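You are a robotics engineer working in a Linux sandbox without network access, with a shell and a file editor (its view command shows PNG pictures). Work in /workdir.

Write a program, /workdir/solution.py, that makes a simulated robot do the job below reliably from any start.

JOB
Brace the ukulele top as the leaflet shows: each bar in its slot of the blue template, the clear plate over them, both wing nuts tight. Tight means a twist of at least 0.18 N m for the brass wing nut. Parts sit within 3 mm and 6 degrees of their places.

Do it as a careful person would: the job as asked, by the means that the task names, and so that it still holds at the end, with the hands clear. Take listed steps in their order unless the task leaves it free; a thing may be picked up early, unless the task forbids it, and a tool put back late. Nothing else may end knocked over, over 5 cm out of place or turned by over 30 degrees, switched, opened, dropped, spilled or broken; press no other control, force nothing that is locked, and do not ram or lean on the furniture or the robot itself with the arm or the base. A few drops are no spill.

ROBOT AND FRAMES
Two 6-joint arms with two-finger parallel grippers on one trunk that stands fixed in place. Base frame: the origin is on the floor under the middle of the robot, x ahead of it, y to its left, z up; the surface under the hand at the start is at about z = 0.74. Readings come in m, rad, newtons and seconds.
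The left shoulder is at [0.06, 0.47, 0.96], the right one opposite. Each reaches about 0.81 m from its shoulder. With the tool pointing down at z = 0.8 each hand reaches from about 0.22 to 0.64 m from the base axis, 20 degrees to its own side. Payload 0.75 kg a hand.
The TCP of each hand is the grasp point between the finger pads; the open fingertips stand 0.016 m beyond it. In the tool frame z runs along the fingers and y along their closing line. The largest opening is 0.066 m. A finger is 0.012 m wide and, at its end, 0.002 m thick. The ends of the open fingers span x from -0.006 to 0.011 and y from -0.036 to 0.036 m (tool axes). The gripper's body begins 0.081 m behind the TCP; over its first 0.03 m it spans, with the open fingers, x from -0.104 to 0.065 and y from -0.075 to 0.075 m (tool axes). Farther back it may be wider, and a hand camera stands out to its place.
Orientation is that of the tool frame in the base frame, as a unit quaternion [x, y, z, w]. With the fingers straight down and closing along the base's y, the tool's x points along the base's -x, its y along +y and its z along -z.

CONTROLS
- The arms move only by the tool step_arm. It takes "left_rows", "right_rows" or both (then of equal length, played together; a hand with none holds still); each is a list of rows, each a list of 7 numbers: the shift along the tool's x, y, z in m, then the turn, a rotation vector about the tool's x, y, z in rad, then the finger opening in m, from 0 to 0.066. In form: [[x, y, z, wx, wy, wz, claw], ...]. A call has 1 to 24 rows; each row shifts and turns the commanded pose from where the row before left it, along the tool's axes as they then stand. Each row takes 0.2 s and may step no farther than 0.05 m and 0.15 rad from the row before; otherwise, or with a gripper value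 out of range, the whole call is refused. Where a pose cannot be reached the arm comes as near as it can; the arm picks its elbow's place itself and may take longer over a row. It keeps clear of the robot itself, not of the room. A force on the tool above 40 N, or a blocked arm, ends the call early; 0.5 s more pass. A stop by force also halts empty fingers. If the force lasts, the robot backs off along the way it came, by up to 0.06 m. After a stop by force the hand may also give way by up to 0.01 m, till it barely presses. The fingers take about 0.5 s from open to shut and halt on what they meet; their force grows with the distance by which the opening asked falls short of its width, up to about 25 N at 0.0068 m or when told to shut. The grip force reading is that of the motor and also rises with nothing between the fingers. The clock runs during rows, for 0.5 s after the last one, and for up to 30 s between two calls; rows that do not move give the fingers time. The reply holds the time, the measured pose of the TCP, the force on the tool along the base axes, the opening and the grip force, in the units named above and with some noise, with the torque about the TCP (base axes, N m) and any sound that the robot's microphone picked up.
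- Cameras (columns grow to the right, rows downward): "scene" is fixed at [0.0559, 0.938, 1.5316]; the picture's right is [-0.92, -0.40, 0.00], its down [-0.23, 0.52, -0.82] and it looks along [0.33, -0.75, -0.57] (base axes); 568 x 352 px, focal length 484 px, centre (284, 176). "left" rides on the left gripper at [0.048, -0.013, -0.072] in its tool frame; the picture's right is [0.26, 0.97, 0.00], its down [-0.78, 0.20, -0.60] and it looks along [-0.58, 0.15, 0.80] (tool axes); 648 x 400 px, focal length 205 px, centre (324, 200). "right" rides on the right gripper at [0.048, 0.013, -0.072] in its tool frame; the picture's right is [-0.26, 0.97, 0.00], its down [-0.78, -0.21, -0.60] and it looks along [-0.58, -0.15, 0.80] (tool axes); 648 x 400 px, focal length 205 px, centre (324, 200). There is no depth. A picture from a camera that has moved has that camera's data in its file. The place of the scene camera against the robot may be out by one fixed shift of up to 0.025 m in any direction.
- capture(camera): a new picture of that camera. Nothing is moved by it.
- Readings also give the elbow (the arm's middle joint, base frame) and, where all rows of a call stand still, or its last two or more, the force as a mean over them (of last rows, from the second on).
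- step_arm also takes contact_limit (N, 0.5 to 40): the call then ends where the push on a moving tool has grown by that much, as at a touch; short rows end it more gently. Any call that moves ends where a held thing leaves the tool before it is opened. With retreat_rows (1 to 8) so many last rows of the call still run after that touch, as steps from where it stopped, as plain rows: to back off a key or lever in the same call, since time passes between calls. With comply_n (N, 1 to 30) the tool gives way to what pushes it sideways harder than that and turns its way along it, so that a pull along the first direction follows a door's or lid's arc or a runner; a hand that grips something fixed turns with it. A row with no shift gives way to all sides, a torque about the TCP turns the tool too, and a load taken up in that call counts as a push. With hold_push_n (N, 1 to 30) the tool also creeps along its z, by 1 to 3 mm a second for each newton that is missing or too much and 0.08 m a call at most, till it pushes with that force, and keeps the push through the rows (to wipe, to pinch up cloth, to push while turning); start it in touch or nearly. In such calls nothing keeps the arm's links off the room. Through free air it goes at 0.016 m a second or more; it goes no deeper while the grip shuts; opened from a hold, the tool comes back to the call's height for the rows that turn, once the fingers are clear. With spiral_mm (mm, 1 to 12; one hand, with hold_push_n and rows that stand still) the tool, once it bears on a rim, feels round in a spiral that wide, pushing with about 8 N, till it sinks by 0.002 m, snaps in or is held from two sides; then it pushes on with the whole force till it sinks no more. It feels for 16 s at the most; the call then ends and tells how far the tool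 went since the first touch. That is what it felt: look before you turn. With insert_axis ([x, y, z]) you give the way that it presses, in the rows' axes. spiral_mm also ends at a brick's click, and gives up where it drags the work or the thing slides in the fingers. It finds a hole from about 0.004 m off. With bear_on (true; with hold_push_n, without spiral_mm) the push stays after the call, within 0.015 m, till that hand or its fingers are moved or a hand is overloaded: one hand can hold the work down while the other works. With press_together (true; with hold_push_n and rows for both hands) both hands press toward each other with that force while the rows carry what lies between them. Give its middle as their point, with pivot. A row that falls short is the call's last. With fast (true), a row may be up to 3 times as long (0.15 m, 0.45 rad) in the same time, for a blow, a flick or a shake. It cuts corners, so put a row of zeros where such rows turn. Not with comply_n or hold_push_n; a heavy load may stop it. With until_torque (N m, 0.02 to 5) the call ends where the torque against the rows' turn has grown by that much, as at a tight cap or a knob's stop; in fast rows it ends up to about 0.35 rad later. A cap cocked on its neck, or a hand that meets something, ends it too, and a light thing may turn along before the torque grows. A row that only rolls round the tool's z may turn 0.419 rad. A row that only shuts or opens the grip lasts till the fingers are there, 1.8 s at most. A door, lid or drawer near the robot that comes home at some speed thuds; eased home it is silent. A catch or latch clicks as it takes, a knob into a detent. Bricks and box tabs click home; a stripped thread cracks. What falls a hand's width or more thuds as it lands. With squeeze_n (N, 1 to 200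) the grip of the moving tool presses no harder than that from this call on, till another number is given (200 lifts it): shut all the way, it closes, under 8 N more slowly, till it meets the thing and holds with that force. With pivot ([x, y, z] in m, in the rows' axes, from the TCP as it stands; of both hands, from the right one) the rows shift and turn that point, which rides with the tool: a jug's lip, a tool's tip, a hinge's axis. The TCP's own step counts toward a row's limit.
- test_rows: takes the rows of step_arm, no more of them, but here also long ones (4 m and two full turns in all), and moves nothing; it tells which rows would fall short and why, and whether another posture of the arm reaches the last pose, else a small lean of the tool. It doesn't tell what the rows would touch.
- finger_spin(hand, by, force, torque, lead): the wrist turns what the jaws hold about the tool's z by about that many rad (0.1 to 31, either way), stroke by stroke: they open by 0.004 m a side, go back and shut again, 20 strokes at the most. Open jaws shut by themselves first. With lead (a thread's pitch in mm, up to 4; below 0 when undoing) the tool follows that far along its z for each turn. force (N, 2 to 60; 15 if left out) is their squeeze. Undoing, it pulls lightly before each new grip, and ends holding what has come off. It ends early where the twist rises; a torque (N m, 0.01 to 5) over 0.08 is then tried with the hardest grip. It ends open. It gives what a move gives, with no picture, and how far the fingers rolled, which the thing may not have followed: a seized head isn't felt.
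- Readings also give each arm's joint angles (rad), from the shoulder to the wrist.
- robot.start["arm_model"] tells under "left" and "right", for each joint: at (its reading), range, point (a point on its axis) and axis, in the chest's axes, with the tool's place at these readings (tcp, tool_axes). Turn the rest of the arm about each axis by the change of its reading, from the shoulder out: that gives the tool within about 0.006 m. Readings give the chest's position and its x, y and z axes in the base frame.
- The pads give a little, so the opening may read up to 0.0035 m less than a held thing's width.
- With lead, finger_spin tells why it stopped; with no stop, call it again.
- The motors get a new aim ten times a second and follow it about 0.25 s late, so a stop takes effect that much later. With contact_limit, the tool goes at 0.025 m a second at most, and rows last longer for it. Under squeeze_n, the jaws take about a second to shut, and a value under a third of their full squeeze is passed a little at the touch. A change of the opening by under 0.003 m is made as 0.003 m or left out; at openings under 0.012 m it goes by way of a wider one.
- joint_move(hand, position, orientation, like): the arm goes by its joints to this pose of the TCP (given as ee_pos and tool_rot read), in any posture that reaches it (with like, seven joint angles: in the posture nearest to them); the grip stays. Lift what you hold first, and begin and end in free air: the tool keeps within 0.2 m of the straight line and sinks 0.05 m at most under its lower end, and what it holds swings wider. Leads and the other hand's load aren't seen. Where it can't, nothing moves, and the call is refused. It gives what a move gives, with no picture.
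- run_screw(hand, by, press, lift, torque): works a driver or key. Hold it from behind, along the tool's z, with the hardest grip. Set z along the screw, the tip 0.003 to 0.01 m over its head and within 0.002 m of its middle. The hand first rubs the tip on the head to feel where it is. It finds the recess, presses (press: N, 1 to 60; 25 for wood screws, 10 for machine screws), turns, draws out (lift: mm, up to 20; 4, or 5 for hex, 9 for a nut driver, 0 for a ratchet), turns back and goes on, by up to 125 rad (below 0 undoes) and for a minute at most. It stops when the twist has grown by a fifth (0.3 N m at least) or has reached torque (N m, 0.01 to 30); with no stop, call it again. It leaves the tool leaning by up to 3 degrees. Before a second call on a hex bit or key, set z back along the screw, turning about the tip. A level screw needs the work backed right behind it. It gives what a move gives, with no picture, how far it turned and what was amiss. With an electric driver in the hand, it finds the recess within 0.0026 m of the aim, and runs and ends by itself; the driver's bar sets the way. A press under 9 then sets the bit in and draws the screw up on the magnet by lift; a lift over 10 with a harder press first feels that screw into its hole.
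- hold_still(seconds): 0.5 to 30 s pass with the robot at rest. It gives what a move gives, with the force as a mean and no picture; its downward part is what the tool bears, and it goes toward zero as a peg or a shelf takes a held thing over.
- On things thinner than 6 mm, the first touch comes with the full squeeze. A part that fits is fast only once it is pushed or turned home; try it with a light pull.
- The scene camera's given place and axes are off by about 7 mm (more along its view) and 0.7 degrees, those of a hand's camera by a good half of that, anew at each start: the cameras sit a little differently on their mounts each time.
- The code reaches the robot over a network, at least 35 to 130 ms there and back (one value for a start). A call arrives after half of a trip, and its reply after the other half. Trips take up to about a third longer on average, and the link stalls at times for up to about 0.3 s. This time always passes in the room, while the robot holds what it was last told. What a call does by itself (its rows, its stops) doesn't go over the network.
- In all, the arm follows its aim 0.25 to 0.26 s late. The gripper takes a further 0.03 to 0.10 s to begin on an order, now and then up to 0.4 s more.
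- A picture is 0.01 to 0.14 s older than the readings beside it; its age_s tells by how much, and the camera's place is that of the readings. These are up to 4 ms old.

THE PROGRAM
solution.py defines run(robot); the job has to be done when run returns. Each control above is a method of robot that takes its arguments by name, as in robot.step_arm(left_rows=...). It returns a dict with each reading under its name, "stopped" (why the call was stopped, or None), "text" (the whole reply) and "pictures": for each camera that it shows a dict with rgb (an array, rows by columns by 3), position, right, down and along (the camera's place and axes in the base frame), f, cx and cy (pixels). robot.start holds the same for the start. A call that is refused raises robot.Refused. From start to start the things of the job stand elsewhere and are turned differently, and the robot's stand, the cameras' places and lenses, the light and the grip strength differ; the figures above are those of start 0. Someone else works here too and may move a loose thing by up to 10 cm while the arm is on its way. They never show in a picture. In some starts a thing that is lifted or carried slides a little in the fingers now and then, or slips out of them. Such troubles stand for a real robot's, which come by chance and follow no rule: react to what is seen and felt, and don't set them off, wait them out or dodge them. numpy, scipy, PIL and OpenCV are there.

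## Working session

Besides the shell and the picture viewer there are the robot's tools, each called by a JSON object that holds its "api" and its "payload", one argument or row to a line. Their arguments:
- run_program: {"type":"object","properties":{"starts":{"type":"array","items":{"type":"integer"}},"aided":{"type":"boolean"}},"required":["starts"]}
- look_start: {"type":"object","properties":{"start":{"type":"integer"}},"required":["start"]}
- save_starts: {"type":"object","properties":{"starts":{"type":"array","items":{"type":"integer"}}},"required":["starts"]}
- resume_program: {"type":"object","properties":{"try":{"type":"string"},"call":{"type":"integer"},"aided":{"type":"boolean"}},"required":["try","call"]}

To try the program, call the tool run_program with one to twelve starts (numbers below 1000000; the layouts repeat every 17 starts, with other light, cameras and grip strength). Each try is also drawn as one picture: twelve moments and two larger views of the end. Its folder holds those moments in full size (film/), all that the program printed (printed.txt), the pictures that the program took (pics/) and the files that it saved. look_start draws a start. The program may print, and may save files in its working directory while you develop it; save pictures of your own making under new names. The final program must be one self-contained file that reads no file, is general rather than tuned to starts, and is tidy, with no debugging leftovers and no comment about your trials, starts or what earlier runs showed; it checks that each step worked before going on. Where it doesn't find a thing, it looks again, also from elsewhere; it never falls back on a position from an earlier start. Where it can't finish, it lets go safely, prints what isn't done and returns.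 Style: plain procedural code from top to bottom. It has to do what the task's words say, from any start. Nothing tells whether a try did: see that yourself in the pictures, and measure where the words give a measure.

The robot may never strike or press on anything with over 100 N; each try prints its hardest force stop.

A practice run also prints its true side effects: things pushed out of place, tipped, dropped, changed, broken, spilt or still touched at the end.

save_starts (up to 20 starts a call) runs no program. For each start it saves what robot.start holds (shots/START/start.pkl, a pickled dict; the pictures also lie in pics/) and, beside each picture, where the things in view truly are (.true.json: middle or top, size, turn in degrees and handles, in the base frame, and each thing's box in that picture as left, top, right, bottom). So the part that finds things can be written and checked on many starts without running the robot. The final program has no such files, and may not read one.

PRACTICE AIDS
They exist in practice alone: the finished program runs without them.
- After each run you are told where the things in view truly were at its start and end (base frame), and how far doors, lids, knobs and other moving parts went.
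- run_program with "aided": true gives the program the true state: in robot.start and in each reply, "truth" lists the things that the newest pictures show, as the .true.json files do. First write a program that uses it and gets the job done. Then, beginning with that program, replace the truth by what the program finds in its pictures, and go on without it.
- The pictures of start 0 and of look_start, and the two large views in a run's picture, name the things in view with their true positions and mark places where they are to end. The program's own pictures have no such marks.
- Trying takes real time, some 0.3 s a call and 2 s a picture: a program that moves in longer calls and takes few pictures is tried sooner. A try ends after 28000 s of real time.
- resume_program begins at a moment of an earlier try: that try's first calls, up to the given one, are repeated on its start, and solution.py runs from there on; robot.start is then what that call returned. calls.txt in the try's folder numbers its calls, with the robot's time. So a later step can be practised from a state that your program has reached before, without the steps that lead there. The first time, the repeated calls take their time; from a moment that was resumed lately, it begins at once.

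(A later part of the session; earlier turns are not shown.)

```bash
cd /workdir && cat src/50_job.py
```

```text
# ---------------------------------------------------------------- the bars

SEATED = 36.4 * MM                          # height of a bar's middle in its slot


def slot_poses(number):
    _, x, y, heading, _, _ = SLOTS[number]
    return [(np.array([x * MM, y * MM, SEATED]), about_z((heading + end) * DEG)) for end in (0, 180)]


def take_aim(thing, target, offset):
    """Hold a part near its target and see how it and the jig truly stand. Returns the target in the world."""
    hand = thing["hand"]
    travel(hand, shifted(compose(compose(JOB["place"], target), thing["grip"]), offset))
    view = look(hand)
    inspect_grip(thing, view)
    jig = sight_jig(view)
    log("aim", jig and show(jig), true_near("bracing jig", np.zeros(3)))
    return compose(jig or JOB["place"], target)


def drop_into_slot(bar, target):
    """Loosen the fingers on a bar just over its slot and shuffle it sideways till its front end drops in.
    Then push that end against the slot's end, and let the rear one drop."""
    hand, cage = bar["hand"], 2 * HALF[bar["kind"]][1] + 0.7 * MM
    slot = take_aim(bar, target, 0.016 * target[1][:, 1] + 0.022 * UP)
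    grip, ahead = bar["grip"], np.sign(bar["grip"][1][0, 0])

    def at(along, across, height):
        return compose(compose(slot, (np.array([ahead * along, across, height]) * MM, np.eye(3))), grip)

    def path(alongs, acrosses, heights):
        return [joints_for(hand, at(*step)) for step in np.broadcast(alongs, acrosses, heights)]

    sway = np.sin(np.arange(1, 16) * np.pi / 5)
    settle(hand, at(-2, 0, 9), 0.008 * UP)
    follow(hand, path(-2, 0, [7.5, 6]))
    log("  above", difference(tool(hand), at(0, 0, 0))[:3] @ slot[1] * [ahead, 1, 1] * 1000, show(grip))
    bar.update(hand=None, pose=compose(JOB["place"], target))
    set_fingers(hand, cage)
    follow(hand, path(-2, 0, [4, 3]) + path(np.linspace(-2, -1, 15), 3 * sway, 2.5))
    set_fingers(hand, 0)
    log("  shut", ARM[hand]["gap"] * 1000, difference(tool(hand), at(0, 0, 0))[:3] @ slot[1] * [ahead, 1, 1] * 1000)
    follow(hand, path(np.linspace(0, 4, 5), 0, 2.5), rest=1)
    log("  pushed", ARM[hand]["gap"] * 1000, difference(tool(hand), at(0, 0, 0))[:3] @ slot[1] * [ahead, 1, 1] * 1000)
    set_fingers(hand, cage)
    follow(hand, path(np.linspace(3.5, 3, 10), -2.5 * sway[:10], 2.5))
    withdraw(hand, cage + 7 * MM)


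def seat_margin(views, number):
    """By how much the views suit a bar that is down in this slot better than one with either end up,
    or an empty slot. Only what stands above the template shows."""
    kind = SLOTS[number][0]
    slot, corners = compose(JOB["place"], slot_poses(number)[0]), SHAPES[kind][0]
    views, shares = best_views(views, spine(kind, slot), 4), []
    if len(views) < 2:
        return -1.0
    for end, rise in ((0, 0.0), (1, 2.05 * MM), (-1, 2.05 * MM), (0, -8.5 * MM)):
        pose = compose(slot, (np.array([1.5 * MM * end, 0, rise]), about_y(-end * rise / HALF[kind][0])))
        crest = corners + np.outer(np.maximum(TEMPLATE_TOP - carry(pose, corners)[:, 2], 0), UP)
        spread = spread_of(slot, (0.5 + abs(end), 0.5, 0.3), (2, 0.3, 0.5))
        shares.append(fit_body(views, [crest], pose, tint_of(kind), (3, 2, 2), spread, slack=0.3 * MM)[1])
    log("seated?", number, shares[0], np.array(shares[1:]), true_near(kind, slot[0]), show(slot))
    return shares[0] - max(*shares[1:], 0.6)


def jig_views(hand, pose, distance=0.14, swing=0.0):
    """Views of a spot on the jig from two sides, tied to the jig's own edges."""
    views = look_from_both_sides(hand, compose(JOB["place"], pose), distance, swing)
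    for view in views:
        sight_jig(view)
    return views


def is_seated(hand, number):
    """Look at a slot, and again if in doubt, to tell whether its bar is down in it."""
    views = []
    for distance, swing, enough in ((0.14, 0.0, 0.05), (0.125, 0.6, 0.03), (0.125, -0.6, 0.0)):
        views += jig_views(hand, slot_poses(number)[0], distance, swing)
        margin = seat_margin(views, number)
        if margin > enough or (margin < -0.08 and swing):
            break
    return margin > 0


def seat_bar(number):
    kind = SLOTS[number][0]
    bar, target = bring(kind, slot_poses(number))
    hand = bar["hand"]
    drop_into_slot(bar, target)
    JOB["filled"].append(number)
    try:
        seated = is_seated(hand, number)
    finally:
        JOB["filled"].remove(number)
    if not seated:
        raise Setback(f"the {kind} did not drop into its slot")
    bar.update(done=True, pose=compose(JOB["place"], target), slot=number)
    JOB["filled"].append(number)
    mark("bar seated")


def check_bars():
    """Look at all the bars once more before they are covered, and put right any that has been shifted."""
    views = []
    for y in (0.08, -0.05):
        spot = np.array([0, y, SEATED]), about_z(np.pi / 2 * (y > 0))
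        views += jig_views(nearer_hand(spot[0]), spot, 0.17)
    for number in range(len(SLOTS)):
        hand = nearer_hand(slot_poses(number)[0][0])
        if number in JOB["filled"] and seat_margin(views, number) < 0.03 and not is_seated(hand, number):
            next(bar for bar in JOB["things"] if bar["done"] and bar["slot"] == number).update(done=False)
            JOB["filled"].remove(number)
        if number not in JOB["filled"]:
            seat_bar(number)
    mark("bars checked")


# ---------------------------------------------------------------- the plate and the nuts

PLATE_ON_BARS, NUT_LANDED, NUT_HOME = 59.9 * MM, 65 * MM, 59.5 * MM
PITCH = 1 * MM
TIGHT = 0.45                                # N m as read: the twist asked for, with room for the wrist's friction


def lower_onto_studs(thing, pose, depth):
    """Lower the hand to depth under a pose at which the part is level with the studs' tops.
    False if it comes to bear on them."""
    hand = thing["hand"]
    arm = ARM[hand]
    settle(hand, shifted(pose, 5 * MM * UP), 0.008 * UP, 0.8 * MM)
    free = []
    for height in np.r_[np.arange(3.5, -5, -1.2) * MM, np.arange(-7 * MM, -depth - MM, -2 * MM)]:
        glide(hand, shifted(pose, height * UP), 0.7 * MM)
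        miss = tool(hand)[0] - pose[0] - height * UP
        bearing_ = arm["force"][2] / 4 + miss[2] / (3 * MM)
        log("  down", height * 1000, miss * 1000, arm["force"], bearing_)
        if len(free) < 2:
            free.append(bearing_)
        elif bearing_ - np.mean(free) > 1.7:
            return False
    return True


def tips_in_jaws(plate):
    """True if the plate has turned in the jaws, as it does when one end is held up by a stud."""
    view = look(plate["hand"])
    own, pose = [{**view, "camera": camera_mount(view["hand"])}], invert(plate["grip"])
    pivot = TIP - 7 * MM * UP
    tipped = [compose((pivot, about_y(angle * DEG)), shifted(pose, -pivot)) for angle in np.arange(-7, 7.1, 0.5)]
    _, best = search_body(own, SHAPES["plate"], tipped, tint_of("plate"), np.zeros((1, 3)))[0]
    log("  tipped", difference(best, pose)[4] / DEG, true_near("plate", pose_of(plate)[0]))
    plate["grip"] = invert(best)
    return abs(difference(best, pose)[4]) > 1.4 * DEG


def thread_on(thing, target, depth):
    """Put the plate or a nut over its studs, aiming a little differently after each miss."""
    hand, plate = thing["hand"], thing["kind"] == "plate"
    for miss in range(8 if plate else 4):
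        aim = take_aim(thing, target, 0.016 * UP)
        reach = min(miss, 1) * (0.6 + 0.15 * miss) * MM
        angle = 2.4 * (miss + 4 * thing["tries"])
        aim = nudged(aim, np.array([reach * np.cos(angle), reach * np.sin(angle), 0, 0, 0, plate * 2 * reach * np.sin(1.7 * angle)]))
        pose = compose(aim, thing["grip"])
        mark("aimed")
        if lower_onto_studs(thing, pose, depth) and not (plate and tips_in_jaws(thing)):
            return aim
        glide(hand, shifted(pose, 0.012 * UP), 3 * MM)
    thing["regrip"] = not plate
    raise Setback(f"the {thing['kind']} does not go over the stud")


def lay_plate():
    targets = [((STUD_TOP + 17 * MM) * UP, about_z(angle * DEG)) for angle in (90, -90)]
    plate, target = bring("plate", targets)
    hand, seat = plate["hand"], (PLATE_ON_BARS * UP, target[1])
    aim = thread_on(plate, target, 9 * MM)
    glide(hand, shifted(compose(aim, plate["grip"]), seat[0] - target[0]), 3 * MM)
    plate.update(hand=None, pose=compose(JOB["place"], seat))
    withdraw(hand, 32 * MM)
    views = jig_views(hand, seat, 0.2)
    seat = compose(JOB["place"], seat)
    tilted = [nudged(seat, np.r_[0, 0, abs(angle) * 0.146, angle, 0, 0]) for angle in np.arange(-5, 5.1, 2.5) * DEG]
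    pose, share = examine(views, "plate", tilted + [shifted(seat, 0.024 * UP)])
    off = abs(spine("plate", pose) - spine("plate", seat)).max(0)
    log("plate laid", share, off * 1000, show(pose), true_near("plate", pose[0]))
    if share < 0.5 or off.max() > 3.5 * MM:
        plate["pose"] = pose
        raise Setback("the plate does not lie flat on the bars")
    plate.update(done=True, pose=seat)
    mark("plate laid")


def see_nut(hand, nut):
    """Look at a nut on its stud, and note its height and heading."""
    stud = np.array([0, nut["stud"], nut["pose"][0][2]]), np.eye(3)
    views = []
    for swing in (np.pi / 4, -np.pi / 4):
        views += jig_views(hand, stud, 0.13, swing)
        foot = carry(JOB["place"], stud[0])[:2]
        poses = [(np.r_[foot, z * MM], about_z(angle * DEG)) for angle in range(0, 180, 12) for z in (60, 66, 73)]
        pose, share = examine(views, "wing nut", poses, 1.5 * MM) if views else (stud, 0)
        log("nut seen", share, show(pose), true_near("wing nut", pose[0]))
        if share > 0.45 and norm(pose[0][:2] - foot) < 3 * MM:
            nut["pose"] = np.r_[foot, pose[0][2]], about_z(heading_of(pose))
            return
    forget(nut)
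    raise Setback("the wing nut is not on its stud")


def nut_on(hand):
    """The wing nut on the stud at this hand's side, as it now stands. One is put there if need be."""
    y = SIDE[hand] * STUD_Y
    nut = next((thing for thing in JOB["things"] if thing.get("stud") == y), None)
    if nut is None:
        targets = [(np.array([0, y, STUD_TOP + HALF["wing nut"][2]]), about_z(angle * DEG)) for angle in range(0, 360, 45)]
        nut, target = bring("wing nut", targets)
        holder = nut["hand"]
        thread_on(nut, target, 9 * MM)
        nut.update(pose=compose(JOB["place"], (np.array([0, y, NUT_LANDED]), target[1])), hand=None, done=True, stud=y)
        withdraw(holder, 27 * MM)
    see_nut(hand, nut)
    mark("nut on")
    return nut


def roll(hand, angle, pace, **options):
    """Turn the wrist alone, clockwise for a positive angle."""
    count = int(abs(angle) / pace) + 1
    return follow(hand, [ARM[hand]["goal"] + np.eye(6)[5] * angle * (i + 1) / count for i in range(count)], **options)


def run_down(hand, nut, strokes):
    """Turn a nut by so many half turns at most. True, with the nut still in the fingers, if it comes to bear."""
    arm, pose = ARM[hand], nut["pose"]
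    holds = [compose(pose, grip) for price, grip, _, _ in grips("wing nut", UP) if price < 1e-6]
    hold = min(holds, key=lambda hold: abs(joints_for(hand, hold)[5] + 0.6))
    travel(hand, shifted(hold, 0.035 * UP), 27 * MM)
    found, share = refine("wing nut", pose, look(hand), 0.5 * MM)
    hold = shifted(hold, (found[0] - pose[0]) * [1, 1, 0] * (share > 0.45) - 0.7 * MM * UP)
    lowest = hold[0][2] + min(NUT_HOME - pose[0][2], 0)
    settle(hand, shifted(hold, 0.018 * UP))
    close_in(hand, hold)
    for stroke in range(strokes):
        if norm(hold[0] - tool(hand)[0]) > 1.5 * MM and stroke:
            settle(hand, hold, 0.008 * UP, tries=2)
        set_fingers(hand, 0, rest=0)
        if not 11 * MM < arm["gap"] < 17 * MM:
            withdraw(hand, 44 * MM)
            raise Setback("the fingers missed the wing nut's hub")
        sweep = 1.3 - arm["goal"][5]
        free = roll(hand, sweep, 0.2, until_torque=0.15)
        log("  stroke", stroke, free, arm["gap"] * 1000, (tool(hand)[0] - hold[0]) * 1000, arm["torque"])
        if not free:
            return True
        set_fingers(hand, 44 * MM, rest=0)
        roll(hand, -np.pi, 0.4)
        hold = np.r_[hold[0][:2], max(hold[0][2] - PITCH * sweep / (2 * np.pi), lowest)], about_z(np.pi - sweep) @ hold[1]
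    withdraw(hand, 44 * MM)
    return False


def snug_nut(hand):
    """Run a nut nearly down, so that the plate stays level when the other one is tightened."""
    nut = nut_on(hand)
    if run_down(hand, nut, min(int(2 * (nut["pose"][0][2] - NUT_HOME) / PITCH), 12)):
        withdraw(hand, 44 * MM)
    mark("nut snug")


def tighten_nut(hand):
    """Turn a nut till it bears on the plate, and then on, little by little, till it is tight."""
    arm, nut, twist = ARM[hand], nut_on(hand), 0.0
    if not run_down(hand, nut, 26):
        raise Setback("the wing nut does not come to bear")
    mark("nut bears")
    while twist < TIGHT and arm["goal"][5] < JOINT_HIGH[5] - 0.1:
        roll(hand, 0.08 if twist < 0.25 else 0.02, 0.021)
        twist = arm["torque"][2]
        log("  twist", twist, arm["q"][5], arm["gap"] * 1000)
    withdraw(hand, 44 * MM)
    if twist < TIGHT:
        raise Setback("the wing nut is not tight yet")
    see_nut(hand, nut)
    if nut["pose"][0][2] > NUT_LANDED - 1.5 * MM:
        raise Setback("the wing nut has not come down on the plate")
    mark("nut tight")


# ---------------------------------------------------------------- the job

def recover():
    """After a setback: note what has slipped from the fingers, and get the hands clear of the work."""
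    for hand in HANDS:
        load = load_of(hand)
        if load:
            set_fingers(hand, 0)
        if load and ARM[hand]["gap"] < 3 * MM:
            forget(load)
            load = None
        if load and "bottle" in load["kind"]:
            stand_bottle(load, load["pose"][0])
        elif tool(hand)[0][2] < 0.1:
            withdraw(hand, 0 if load else ARM[hand]["gap"] + 8 * MM * (ARM[hand]["opening"] < ARM[hand]["gap"]))


def let_go():
    """Put down whatever is held, and take both hands away."""
    for hand in HANDS:
        load = load_of(hand)
        if load:
            put_down(load, choose_spot(load, []) or load["pose"])
    return_bottles()
    for hand in HANDS:
        park(hand)


def persist(name, step, *arguments, tries=10):
    """Try a step till it works. False if it never does."""
    for attempt in range(tries):
        try:
            if attempt:
                recover()
            step(*arguments)
            return True
        except (Setback, JOB["robot"].Refused) as trouble:
            print(f"{name}: {trouble}")
            log("SETBACK", name, trouble)
    return False


def run(robot):
    begin(robot)
    steps = [("finding the jig and the parts", get_ready)]
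    steps += [(f"{slot[0]} in slot {number + 1}", seat_bar, number) for number, slot in enumerate(SLOTS)]
    steps += [("bottles back in place", return_bottles), ("check of the bars", check_bars), ("clear plate", lay_plate)]
    steps += [("right wing nut on its stud", nut_on, "right"), ("left wing nut on its stud", nut_on, "left"),
              ("right wing nut run down", snug_nut, "right"), ("left wing nut tight", tighten_nut, "left"),
              ("right wing nut tight", tighten_nut, "right")]
    while steps and persist(*steps[0]):
        steps.pop(0)
    clear = persist("taking the hands away", let_go, tries=3)
    undone = [step[0] for step in steps] + ["taking the hands away"] * (not clear)
    print("Not done: " + "; ".join(undone) if undone else "Done: the top is braced and both wing nuts are tight.")
```

```bash
cd /workdir && cat src/00_head.py src/10_arm.py src/12_parts.py
```

```text
"""Brace the ukulele top: seven bars into their slots, the clear plate, two wing nuts.

Lengths are in metres. "World" is the jig's own frame: origin on the table under the
jig's middle, y along the instrument toward its lower bout, z up.
"""
from itertools import product

import cv2
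import numpy as np
from scipy import ndimage
from scipy.interpolate import CubicSpline
from scipy.optimize import least_squares
from scipy.spatial.transform import Rotation

MM = 0.001
DEG = np.pi / 180
UP = np.array([0.0, 0.0, 1.0])
DOWN = np.diag([-1.0, 1.0, -1.0])          # tool axes with the fingers straight down
HANDS = ("left", "right")
SIDE = {"left": 1, "right": -1}
OTHER = {"left": "right", "right": "left"}
WIDE = 0.066                               # largest finger opening

JOB = {}                                   # the robot and what is known of the work
ARM = {}                                   # state and calibration of each arm


class Setback(Exception):
    """A step did not work, and may be tried again."""


def turn(vector):
    return cv2.Rodrigues(np.asarray(vector, float))[0]


def turn_of(matrix):
    return Rotation.from_matrix(matrix).as_rotvec()


def about_x(angle):
    c, s = np.cos(angle), np.sin(angle)
    return np.array([[1, 0, 0], [0, c, -s], [0, s, c]])


def about_y(angle):
    c, s = np.cos(angle), np.sin(angle)
    return np.array([[c, 0, s], [0, 1, 0], [-s, 0, c]])


def about_z(angle):
    c, s = np.cos(angle), np.sin(angle)
    return np.array([[c, -s, 0], [s, c, 0], [0, 0, 1]])


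def norm(vectors):
    return np.linalg.norm(vectors, axis=-1)


def unit(vectors):
    return vectors / (norm(vectors)[..., None] + 1e-12)


def compose(a, b):
    """Pose b, given in frame a, expressed in a's parent. A pose is (position, axes)."""
    return a[0] + a[1] @ b[0], a[1] @ b[1]


def invert(pose):
    return -pose[1].T @ pose[0], pose[1].T


def carry(pose, points):
    return pose[0] + points @ pose[1].T


def shifted(pose, shift):
    return pose[0] + shift, pose[1]


def nudged(pose, step):
    """A pose shifted by step[:3] and turned about its own origin by step[3:]."""
    return pose[0] + step[:3], turn(step[3:]) @ pose[1]


def heading_of(pose):
    return np.arctan2(pose[1][1, 0], pose[1][0, 0])


def difference(a, b):
    """The step that nudges pose b onto pose a."""
    return np.r_[a[0] - b[0], turn_of(a[1] @ b[1].T)]


# ---------------------------------------------------------------- the arms

UPPER_ARM, FOREARM, WRIST_TO_TCP = 0.3059, 0.3000, 0.1997
ELBOW_CRANK = 0.1974
WRIST_AXES = np.array([[0.0, 0, 1], [0, 1, 0], [-1, 0, 0]])
# Joints: waist, upper arm's rise, elbow's bend, forearm roll, wrist pitch, wrist roll.
JOINT_LOW = np.array([-2.9, 0.19, 0.25, -2.0, 0.22, -2.95])
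JOINT_HIGH = np.array([2.9, 2.2, 2.5, 2.0, 2.12, 2.95])
DEAD_BAND = np.array([1.3, 11.0, 6.5, 2.5, 3.3, 3.0]) * 1e-3     # half widths, from friction
DROOP = np.array([0.0, 19.0, -5.0, 0.0, -1.0, 0.0]) * 1e-3
RUN_UP = 6e-3                               # least travel of a joint in a careful approach
SPARE = 0.03                                # how far past the limits a joint may be aimed

# Calibration: joint offsets, give under gravity, camera mount, pose of the jig.
OFFSET, GIVE, MOUNT, STAND = slice(0, 6), slice(6, 8), slice(8, 14), slice(14, 20)
PRIOR = np.r_[1e-4, [0.8 * DEG] * 2, [2.5 * DEG] * 3, 0.006, 0.006, [4 * MM] * 3, [0.3 * DEG] * 3,
              0.03, 0.03, 0.006, 0.4 * DEG, 0.4 * DEG, 5 * DEG]


def shoulder(hand):
    return np.array([0.06, 0.47 * SIDE[hand], 0.96])


def forward(hand, q):
    """Tool pose in the base frame for these joint angles."""
    upper = about_z(q[0]) @ about_y(-q[1])
    fore = upper @ about_y(q[2])
    axes = fore @ about_x(q[3]) @ about_y(q[4]) @ about_x(q[5]) @ WRIST_AXES
    return shoulder(hand) + upper[:, 0] * UPPER_ARM + fore[:, 0] * FOREARM + axes[:, 2] * WRIST_TO_TCP, axes


def inverse(hand, pose):
    """Joint angles for a tool pose in the base frame; a straight arm where it is too far."""
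    d = pose[0] - WRIST_TO_TCP * pose[1][:, 2] - shoulder(hand)
    waist = np.arctan2(d[1], d[0])
    bend = np.arccos(np.clip((d @ d - UPPER_ARM ** 2 - FOREARM ** 2) / (2 * UPPER_ARM * FOREARM), -1, 1))
    rise = np.arctan2(d[2], np.hypot(d[0], d[1])) + np.arctan2(FOREARM * np.sin(bend), UPPER_ARM + FOREARM * np.cos(bend))
    rest = (about_z(waist) @ about_y(bend - rise)).T @ pose[1]
    pitch = np.arccos(np.clip(rest[0, 2], -1, 1))
    roll = np.arctan2(rest[1, 2], -rest[2, 2])
    rest = (about_x(roll) @ about_y(pitch)).T @ rest
    return np.array([waist, rise, bend, roll, pitch, np.arctan2(rest[2, 1], rest[1, 1])])


def joint_errors(q, fit):
    """True joint angles less the ones that are read."""
    errors = fit[OFFSET].copy()
    errors[1] += fit[GIVE][0] * (np.cos(q[1]) - 0.8)
    errors[2] += fit[GIVE][1] * (np.cos(q[2] - q[1]) - 0.9)
    return errors


def jig_in_base(fit):
    return nudged(JOB["jig"], fit[STAND])


def tool_at(hand, q, fit=None):
    """True tool pose in the world for these joint readings."""
    fit = ARM[hand]["fit"] if fit is None else fit
    return compose(invert(jig_in_base(fit)), forward(hand, q + joint_errors(q, fit)))


def joints_for(hand, pose):
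    """The joint readings at which the tool truly has this pose in the world."""
    fit = ARM[hand]["fit"]
    q = inverse(hand, compose(jig_in_base(fit), pose))
    return q - joint_errors(q, fit)


def tool(hand):
    return tool_at(hand, ARM[hand]["q"])


def position_jacobian(hand, q):
    here = forward(hand, q)[0]
    return np.array([forward(hand, q + step)[0] - here for step in np.eye(6) * 1e-6]).T / 1e-6


def note(reply):
    """Take in a reply's readings; the finely read position sharpens the joint angles."""
    for hand in HANDS:
        a, mirror = reply[hand + "_joint angles"], -SIDE[hand]
        q = np.array([mirror * a[0], np.pi / 2 - ELBOW_CRANK - a[1], a[3] - ELBOW_CRANK, mirror * a[4], a[5], mirror * a[6]])
        jac = position_jacobian(hand, q)
        q += np.linalg.solve(jac.T @ jac + 0.04 * np.eye(6), jac.T @ (reply[hand + "_ee_pos"] - forward(hand, q)[0]))
        ARM[hand].update(q=q, gap=reply[hand + "_finger_gap"], force=np.array(reply[hand + "_ft_force"]),
                         torque=np.array(reply[hand + "_torque"]))
    return reply


def take_over(hand):
    """Start from where the arm stands, after the robot has set the commanded pose itself."""
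    arm = ARM[hand]
    arm.update(command=forward(hand, arm["q"]), goal=arm["q"].copy(), way=np.zeros(6))


def play(hand, aims, opening=None, rest=0, **options):
    """Command a series of joint angles, one row or more for each. False if the torque asked for ended it."""
    arm = ARM[hand]
    arm["opening"] = float(np.clip(arm["opening"] if opening is None else opening, 0, WIDE))
    rows = []
    for aim in list(aims) + list(aims[-1:]) * rest:
        (start, axes), end = arm["command"], forward(hand, np.clip(aim, JOINT_LOW - SPARE, JOINT_HIGH + SPARE))
        shift, spin = end[0] - start, turn_of(axes.T @ end[1])
        rolls = norm(spin[:2]) + norm(shift) < 1e-7
        count = int(max(norm(shift) / 0.049, norm(spin) / (0.41 if rolls else 0.149))) + 1
        for _ in range(count):
            row = np.r_[axes.T @ shift, spin] / count
            rows.append([*map(float, row * (abs(row) > 1e-8)), arm["opening"]])
            axes = axes @ turn(spin / count)
        arm["command"] = end
    for first in range(0, len(rows), 24):
        reply = note(JOB["robot"].step_arm(**{hand + "_rows": rows[first:first + 24]}, **options))
        if reply["stopped"] or "out of reach" in reply["text"]:
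            take_over(hand)
            if "until_torque" in options and "torque" in str(reply["stopped"]):
                return False
            arm["barred"].append(aims[-1])
            raise Setback(f"the {hand} arm stopped: {reply['stopped'] or 'out of reach'}")
    return True


def follow(hand, path, opening=None, rest=0, **options):
    """Lead the joints along a path, aiming past it by the friction that holds each back."""
    arm = ARM[hand]
    aims = []
    for q in path:
        arm["way"] = np.where(abs(q - arm["goal"]) > 0.3e-3, np.sign(q - arm["goal"]), arm["way"])
        arm["goal"] = q
        aims.append(q + arm["way"] * DEAD_BAND + arm["trim"])
    return play(hand, aims, opening, rest, **options)


def line(hand, start, end, pace):
    """Joint path along the straight line between two poses, in steps of at most pace."""
    step = difference(end, start)
    count = int(max(norm(step[:3]) / pace, norm(step[3:]) / (4 * pace))) + 1
    return [joints_for(hand, nudged(start, step * (i + 1) / count)) for i in range(count)]


def aim_of(hand):
    return tool_at(hand, ARM[hand]["goal"])


def glide(hand, pose, pace=0.012, opening=None, rest=0):
    return follow(hand, line(hand, aim_of(hand), pose, pace), opening, rest)


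def set_fingers(hand, opening, rest=1, **options):
    arm = ARM[hand]
    return play(hand, [inverse(hand, arm["command"])], opening, rest, **options)


def approach(hand, pose, back):
    """Come to a pose from a little way back, so that friction holds each joint on a known side.
    The miss trims the aim of later moves; it is returned."""
    arm = ARM[hand]
    goal = joints_for(hand, pose)
    run_up = joints_for(hand, shifted(pose, back)) - goal
    start = np.where(abs(run_up) > RUN_UP, run_up, np.where(run_up > 1.5e-3, RUN_UP, -RUN_UP))
    run_up *= start * run_up > 0
    follow(hand, [goal + start] * 2 + [goal + 0.6 * run_up + 0.4 * (start - run_up)]
           + [goal + share * run_up for share in (0.33, 0.17, 0.07, 0)])
    short = goal - arm["q"]
    arm["trim"] = np.clip(arm["trim"] + short * np.minimum(0.4 + 50 * abs(short), 0.8), -0.04, 0.04)
    return difference(pose, tool(hand))


def settle(hand, pose, back=0.015 * UP, tolerance=1 * MM, tries=4):
    """Approach a pose in free air until the miss across the way in is within tolerance."""
    for _ in range(tries):
        miss = approach(hand, pose, back)
        along = miss[:3] @ unit(back)
        if max(norm(miss[:3] - along * unit(back)), abs(along) / 2, 0.06 * norm(miss[3:])) < tolerance:
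            return


def close_in(hand, pose, pace=3 * MM):
    """Glide to a pose, and make up some of what friction or a load leaves short."""
    arm = ARM[hand]
    glide(hand, pose, pace)
    aim = inverse(hand, arm["command"])
    for share in (0.7, 0.5):
        if norm(pose[0] - tool(hand)[0]) > 1.5 * MM:
            aim = aim + share * (arm["goal"] - arm["q"])
            play(hand, [aim], rest=1)


# ---------------------------------------------------------------- shapes

def block(xs, ys, zs):
    """Corners of a box whose extents are given in mm."""
    return np.array([[x, y, z] for z in zs for y in ys for x in xs]) * MM


def frustum(near, far):
    """Corners of the solid between two rectangles, each (xs, ys, z) in mm."""
    return np.vstack([block(xs, ys, [z]) for xs, ys, z in (near, far)])


def prism(profile, width):
    return np.array([[x, y, z] for x, z in profile for y in (-width / 2, width / 2)]) * MM


def cylinder(radius, zs):
    a = np.arange(0, 360, 15) * DEG
    return np.vstack([np.c_[radius * np.cos(a), radius * np.sin(a), z + 0 * a] for z in zs]) * MM


def rounded_block(half, radius):
    """Corners of a box of these half sizes in mm whose edges are rounded."""
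    bulge = radius * unit(np.array([[1, 0, 0], [0, 1, 0], [0, 0, 1], [1, 1, 0], [1, 0, 1], [0, 1, 1], [1, 1, 1]]))
    return (block(*[(-1, 1)] * 3)[:, None] * (np.array(half) - radius + bulge)).reshape(-1, 3)


def bar_shape(length, width):
    half = [(length / 2, -6.5), (length / 2, 0.5), (length / 2 - 12, 6.5)]
    return [prism(half + [(-x, z) for x, z in half], width)]


def bottle_shape(radius, height):
    cap = cylinder(0.57 * radius, (0.3 * height, 0.5 * height))
    return [np.vstack([cylinder(radius, (-0.5 * height, 0.17 * height)), cap[:len(cap) // 2]]), cap]


# Each part has its origin in its middle, x along its length and z up.
NUT_WING = np.array([(5.4, -7.8), (11.2, -6.1), (17, 2.5), (15, 8.5), (10, 7.1), (4.7, -0.3)])
NUT_HUB = -4 * MM * UP
SHAPES = {"long cross bar": bar_shape(108, 9), "short cross bar": bar_shape(84, 9),
          "long brace": bar_shape(88, 7), "short brace": bar_shape(42, 7),
          "wing nut": [cylinder(7.5, (-8.5, 0.5)), prism(NUT_WING, 3.2), prism(NUT_WING * [-1, 1], 3.2)],
          "plate": [rounded_block((85, 10, 9), 2.7)],              # seen by its wooden handle
          "wax bottle": bottle_shape(23, 52), "oil bottle": bottle_shape(14, 80),
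          "cleaner bottle": bottle_shape(11, 85), "polish bottle": bottle_shape(19, 100)}
PLATE_SHEET = block((-160, 160), (-42, 42), (-17, -9))
HALF = {kind: np.vstack(parts).max(0) for kind, parts in SHAPES.items()}

# A finger, with y counted outward from its pad, and the rest of the gripper, in the tool frame.
TIP = np.array([3.4, 0, 16]) * MM
FINGER_END = frustum(((-1.55, 8.3), (0, 1.6), 16), ((-14.2, 15.6), (3.4, 17.3), -20))
FINGER_ROOT = [frustum(((-14.2, 15.6), (3.4, 17.3), -20), ((-22, 30), (6, 23), -49)),
               frustum(((-22, 30), (6, 23), -49), ((-26, 27), (7, 25), -66))]
FINGER = [frustum(((-1.6, 8.3), (0, 1.8), 16), ((-21, 23), (5.5, 26), -40)),
          frustum(((-21, 23), (5.5, 26), -40), ((-24, 31), (6, 26), -52)),
          frustum(((-24, 31), (6, 26), -52), ((-26, 24), (7, 27), -68))]
GRIPPER = [block((-26, 30), (-64, 64), (-81, -102)), block((-104, -45), (-28, 28), (-91, -135)),
           block((34, 65), (-25, 25), (-72, -95)), block((-32, 32), (-32, 32), (-102, -230))]


def both_fingers(parts, gap):
    return [(part + [0, gap / 2, 0]) * [1, side, 1] for side in (-1, 1) for part in parts]


def fill(corners, spacing):
    """A grid of points throughout a solid of eight corners."""
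    solid = corners.reshape(2, 2, 2, 3)
    for axis in range(3):
        near, far = solid.take([0], axis), solid.take([1], axis)
        count = int(norm(far - near).max() / spacing) + 2
        solid = np.concatenate([near + (far - near) * share for share in np.linspace(0, 1, count)], axis)
    return solid.reshape(-1, 3)


FINGER_POINTS = np.vstack([fill(part, 11 * MM) for part in FINGER])
GRIPPER_POINTS = np.vstack([fill(part, 17 * MM) for part in GRIPPER])
```

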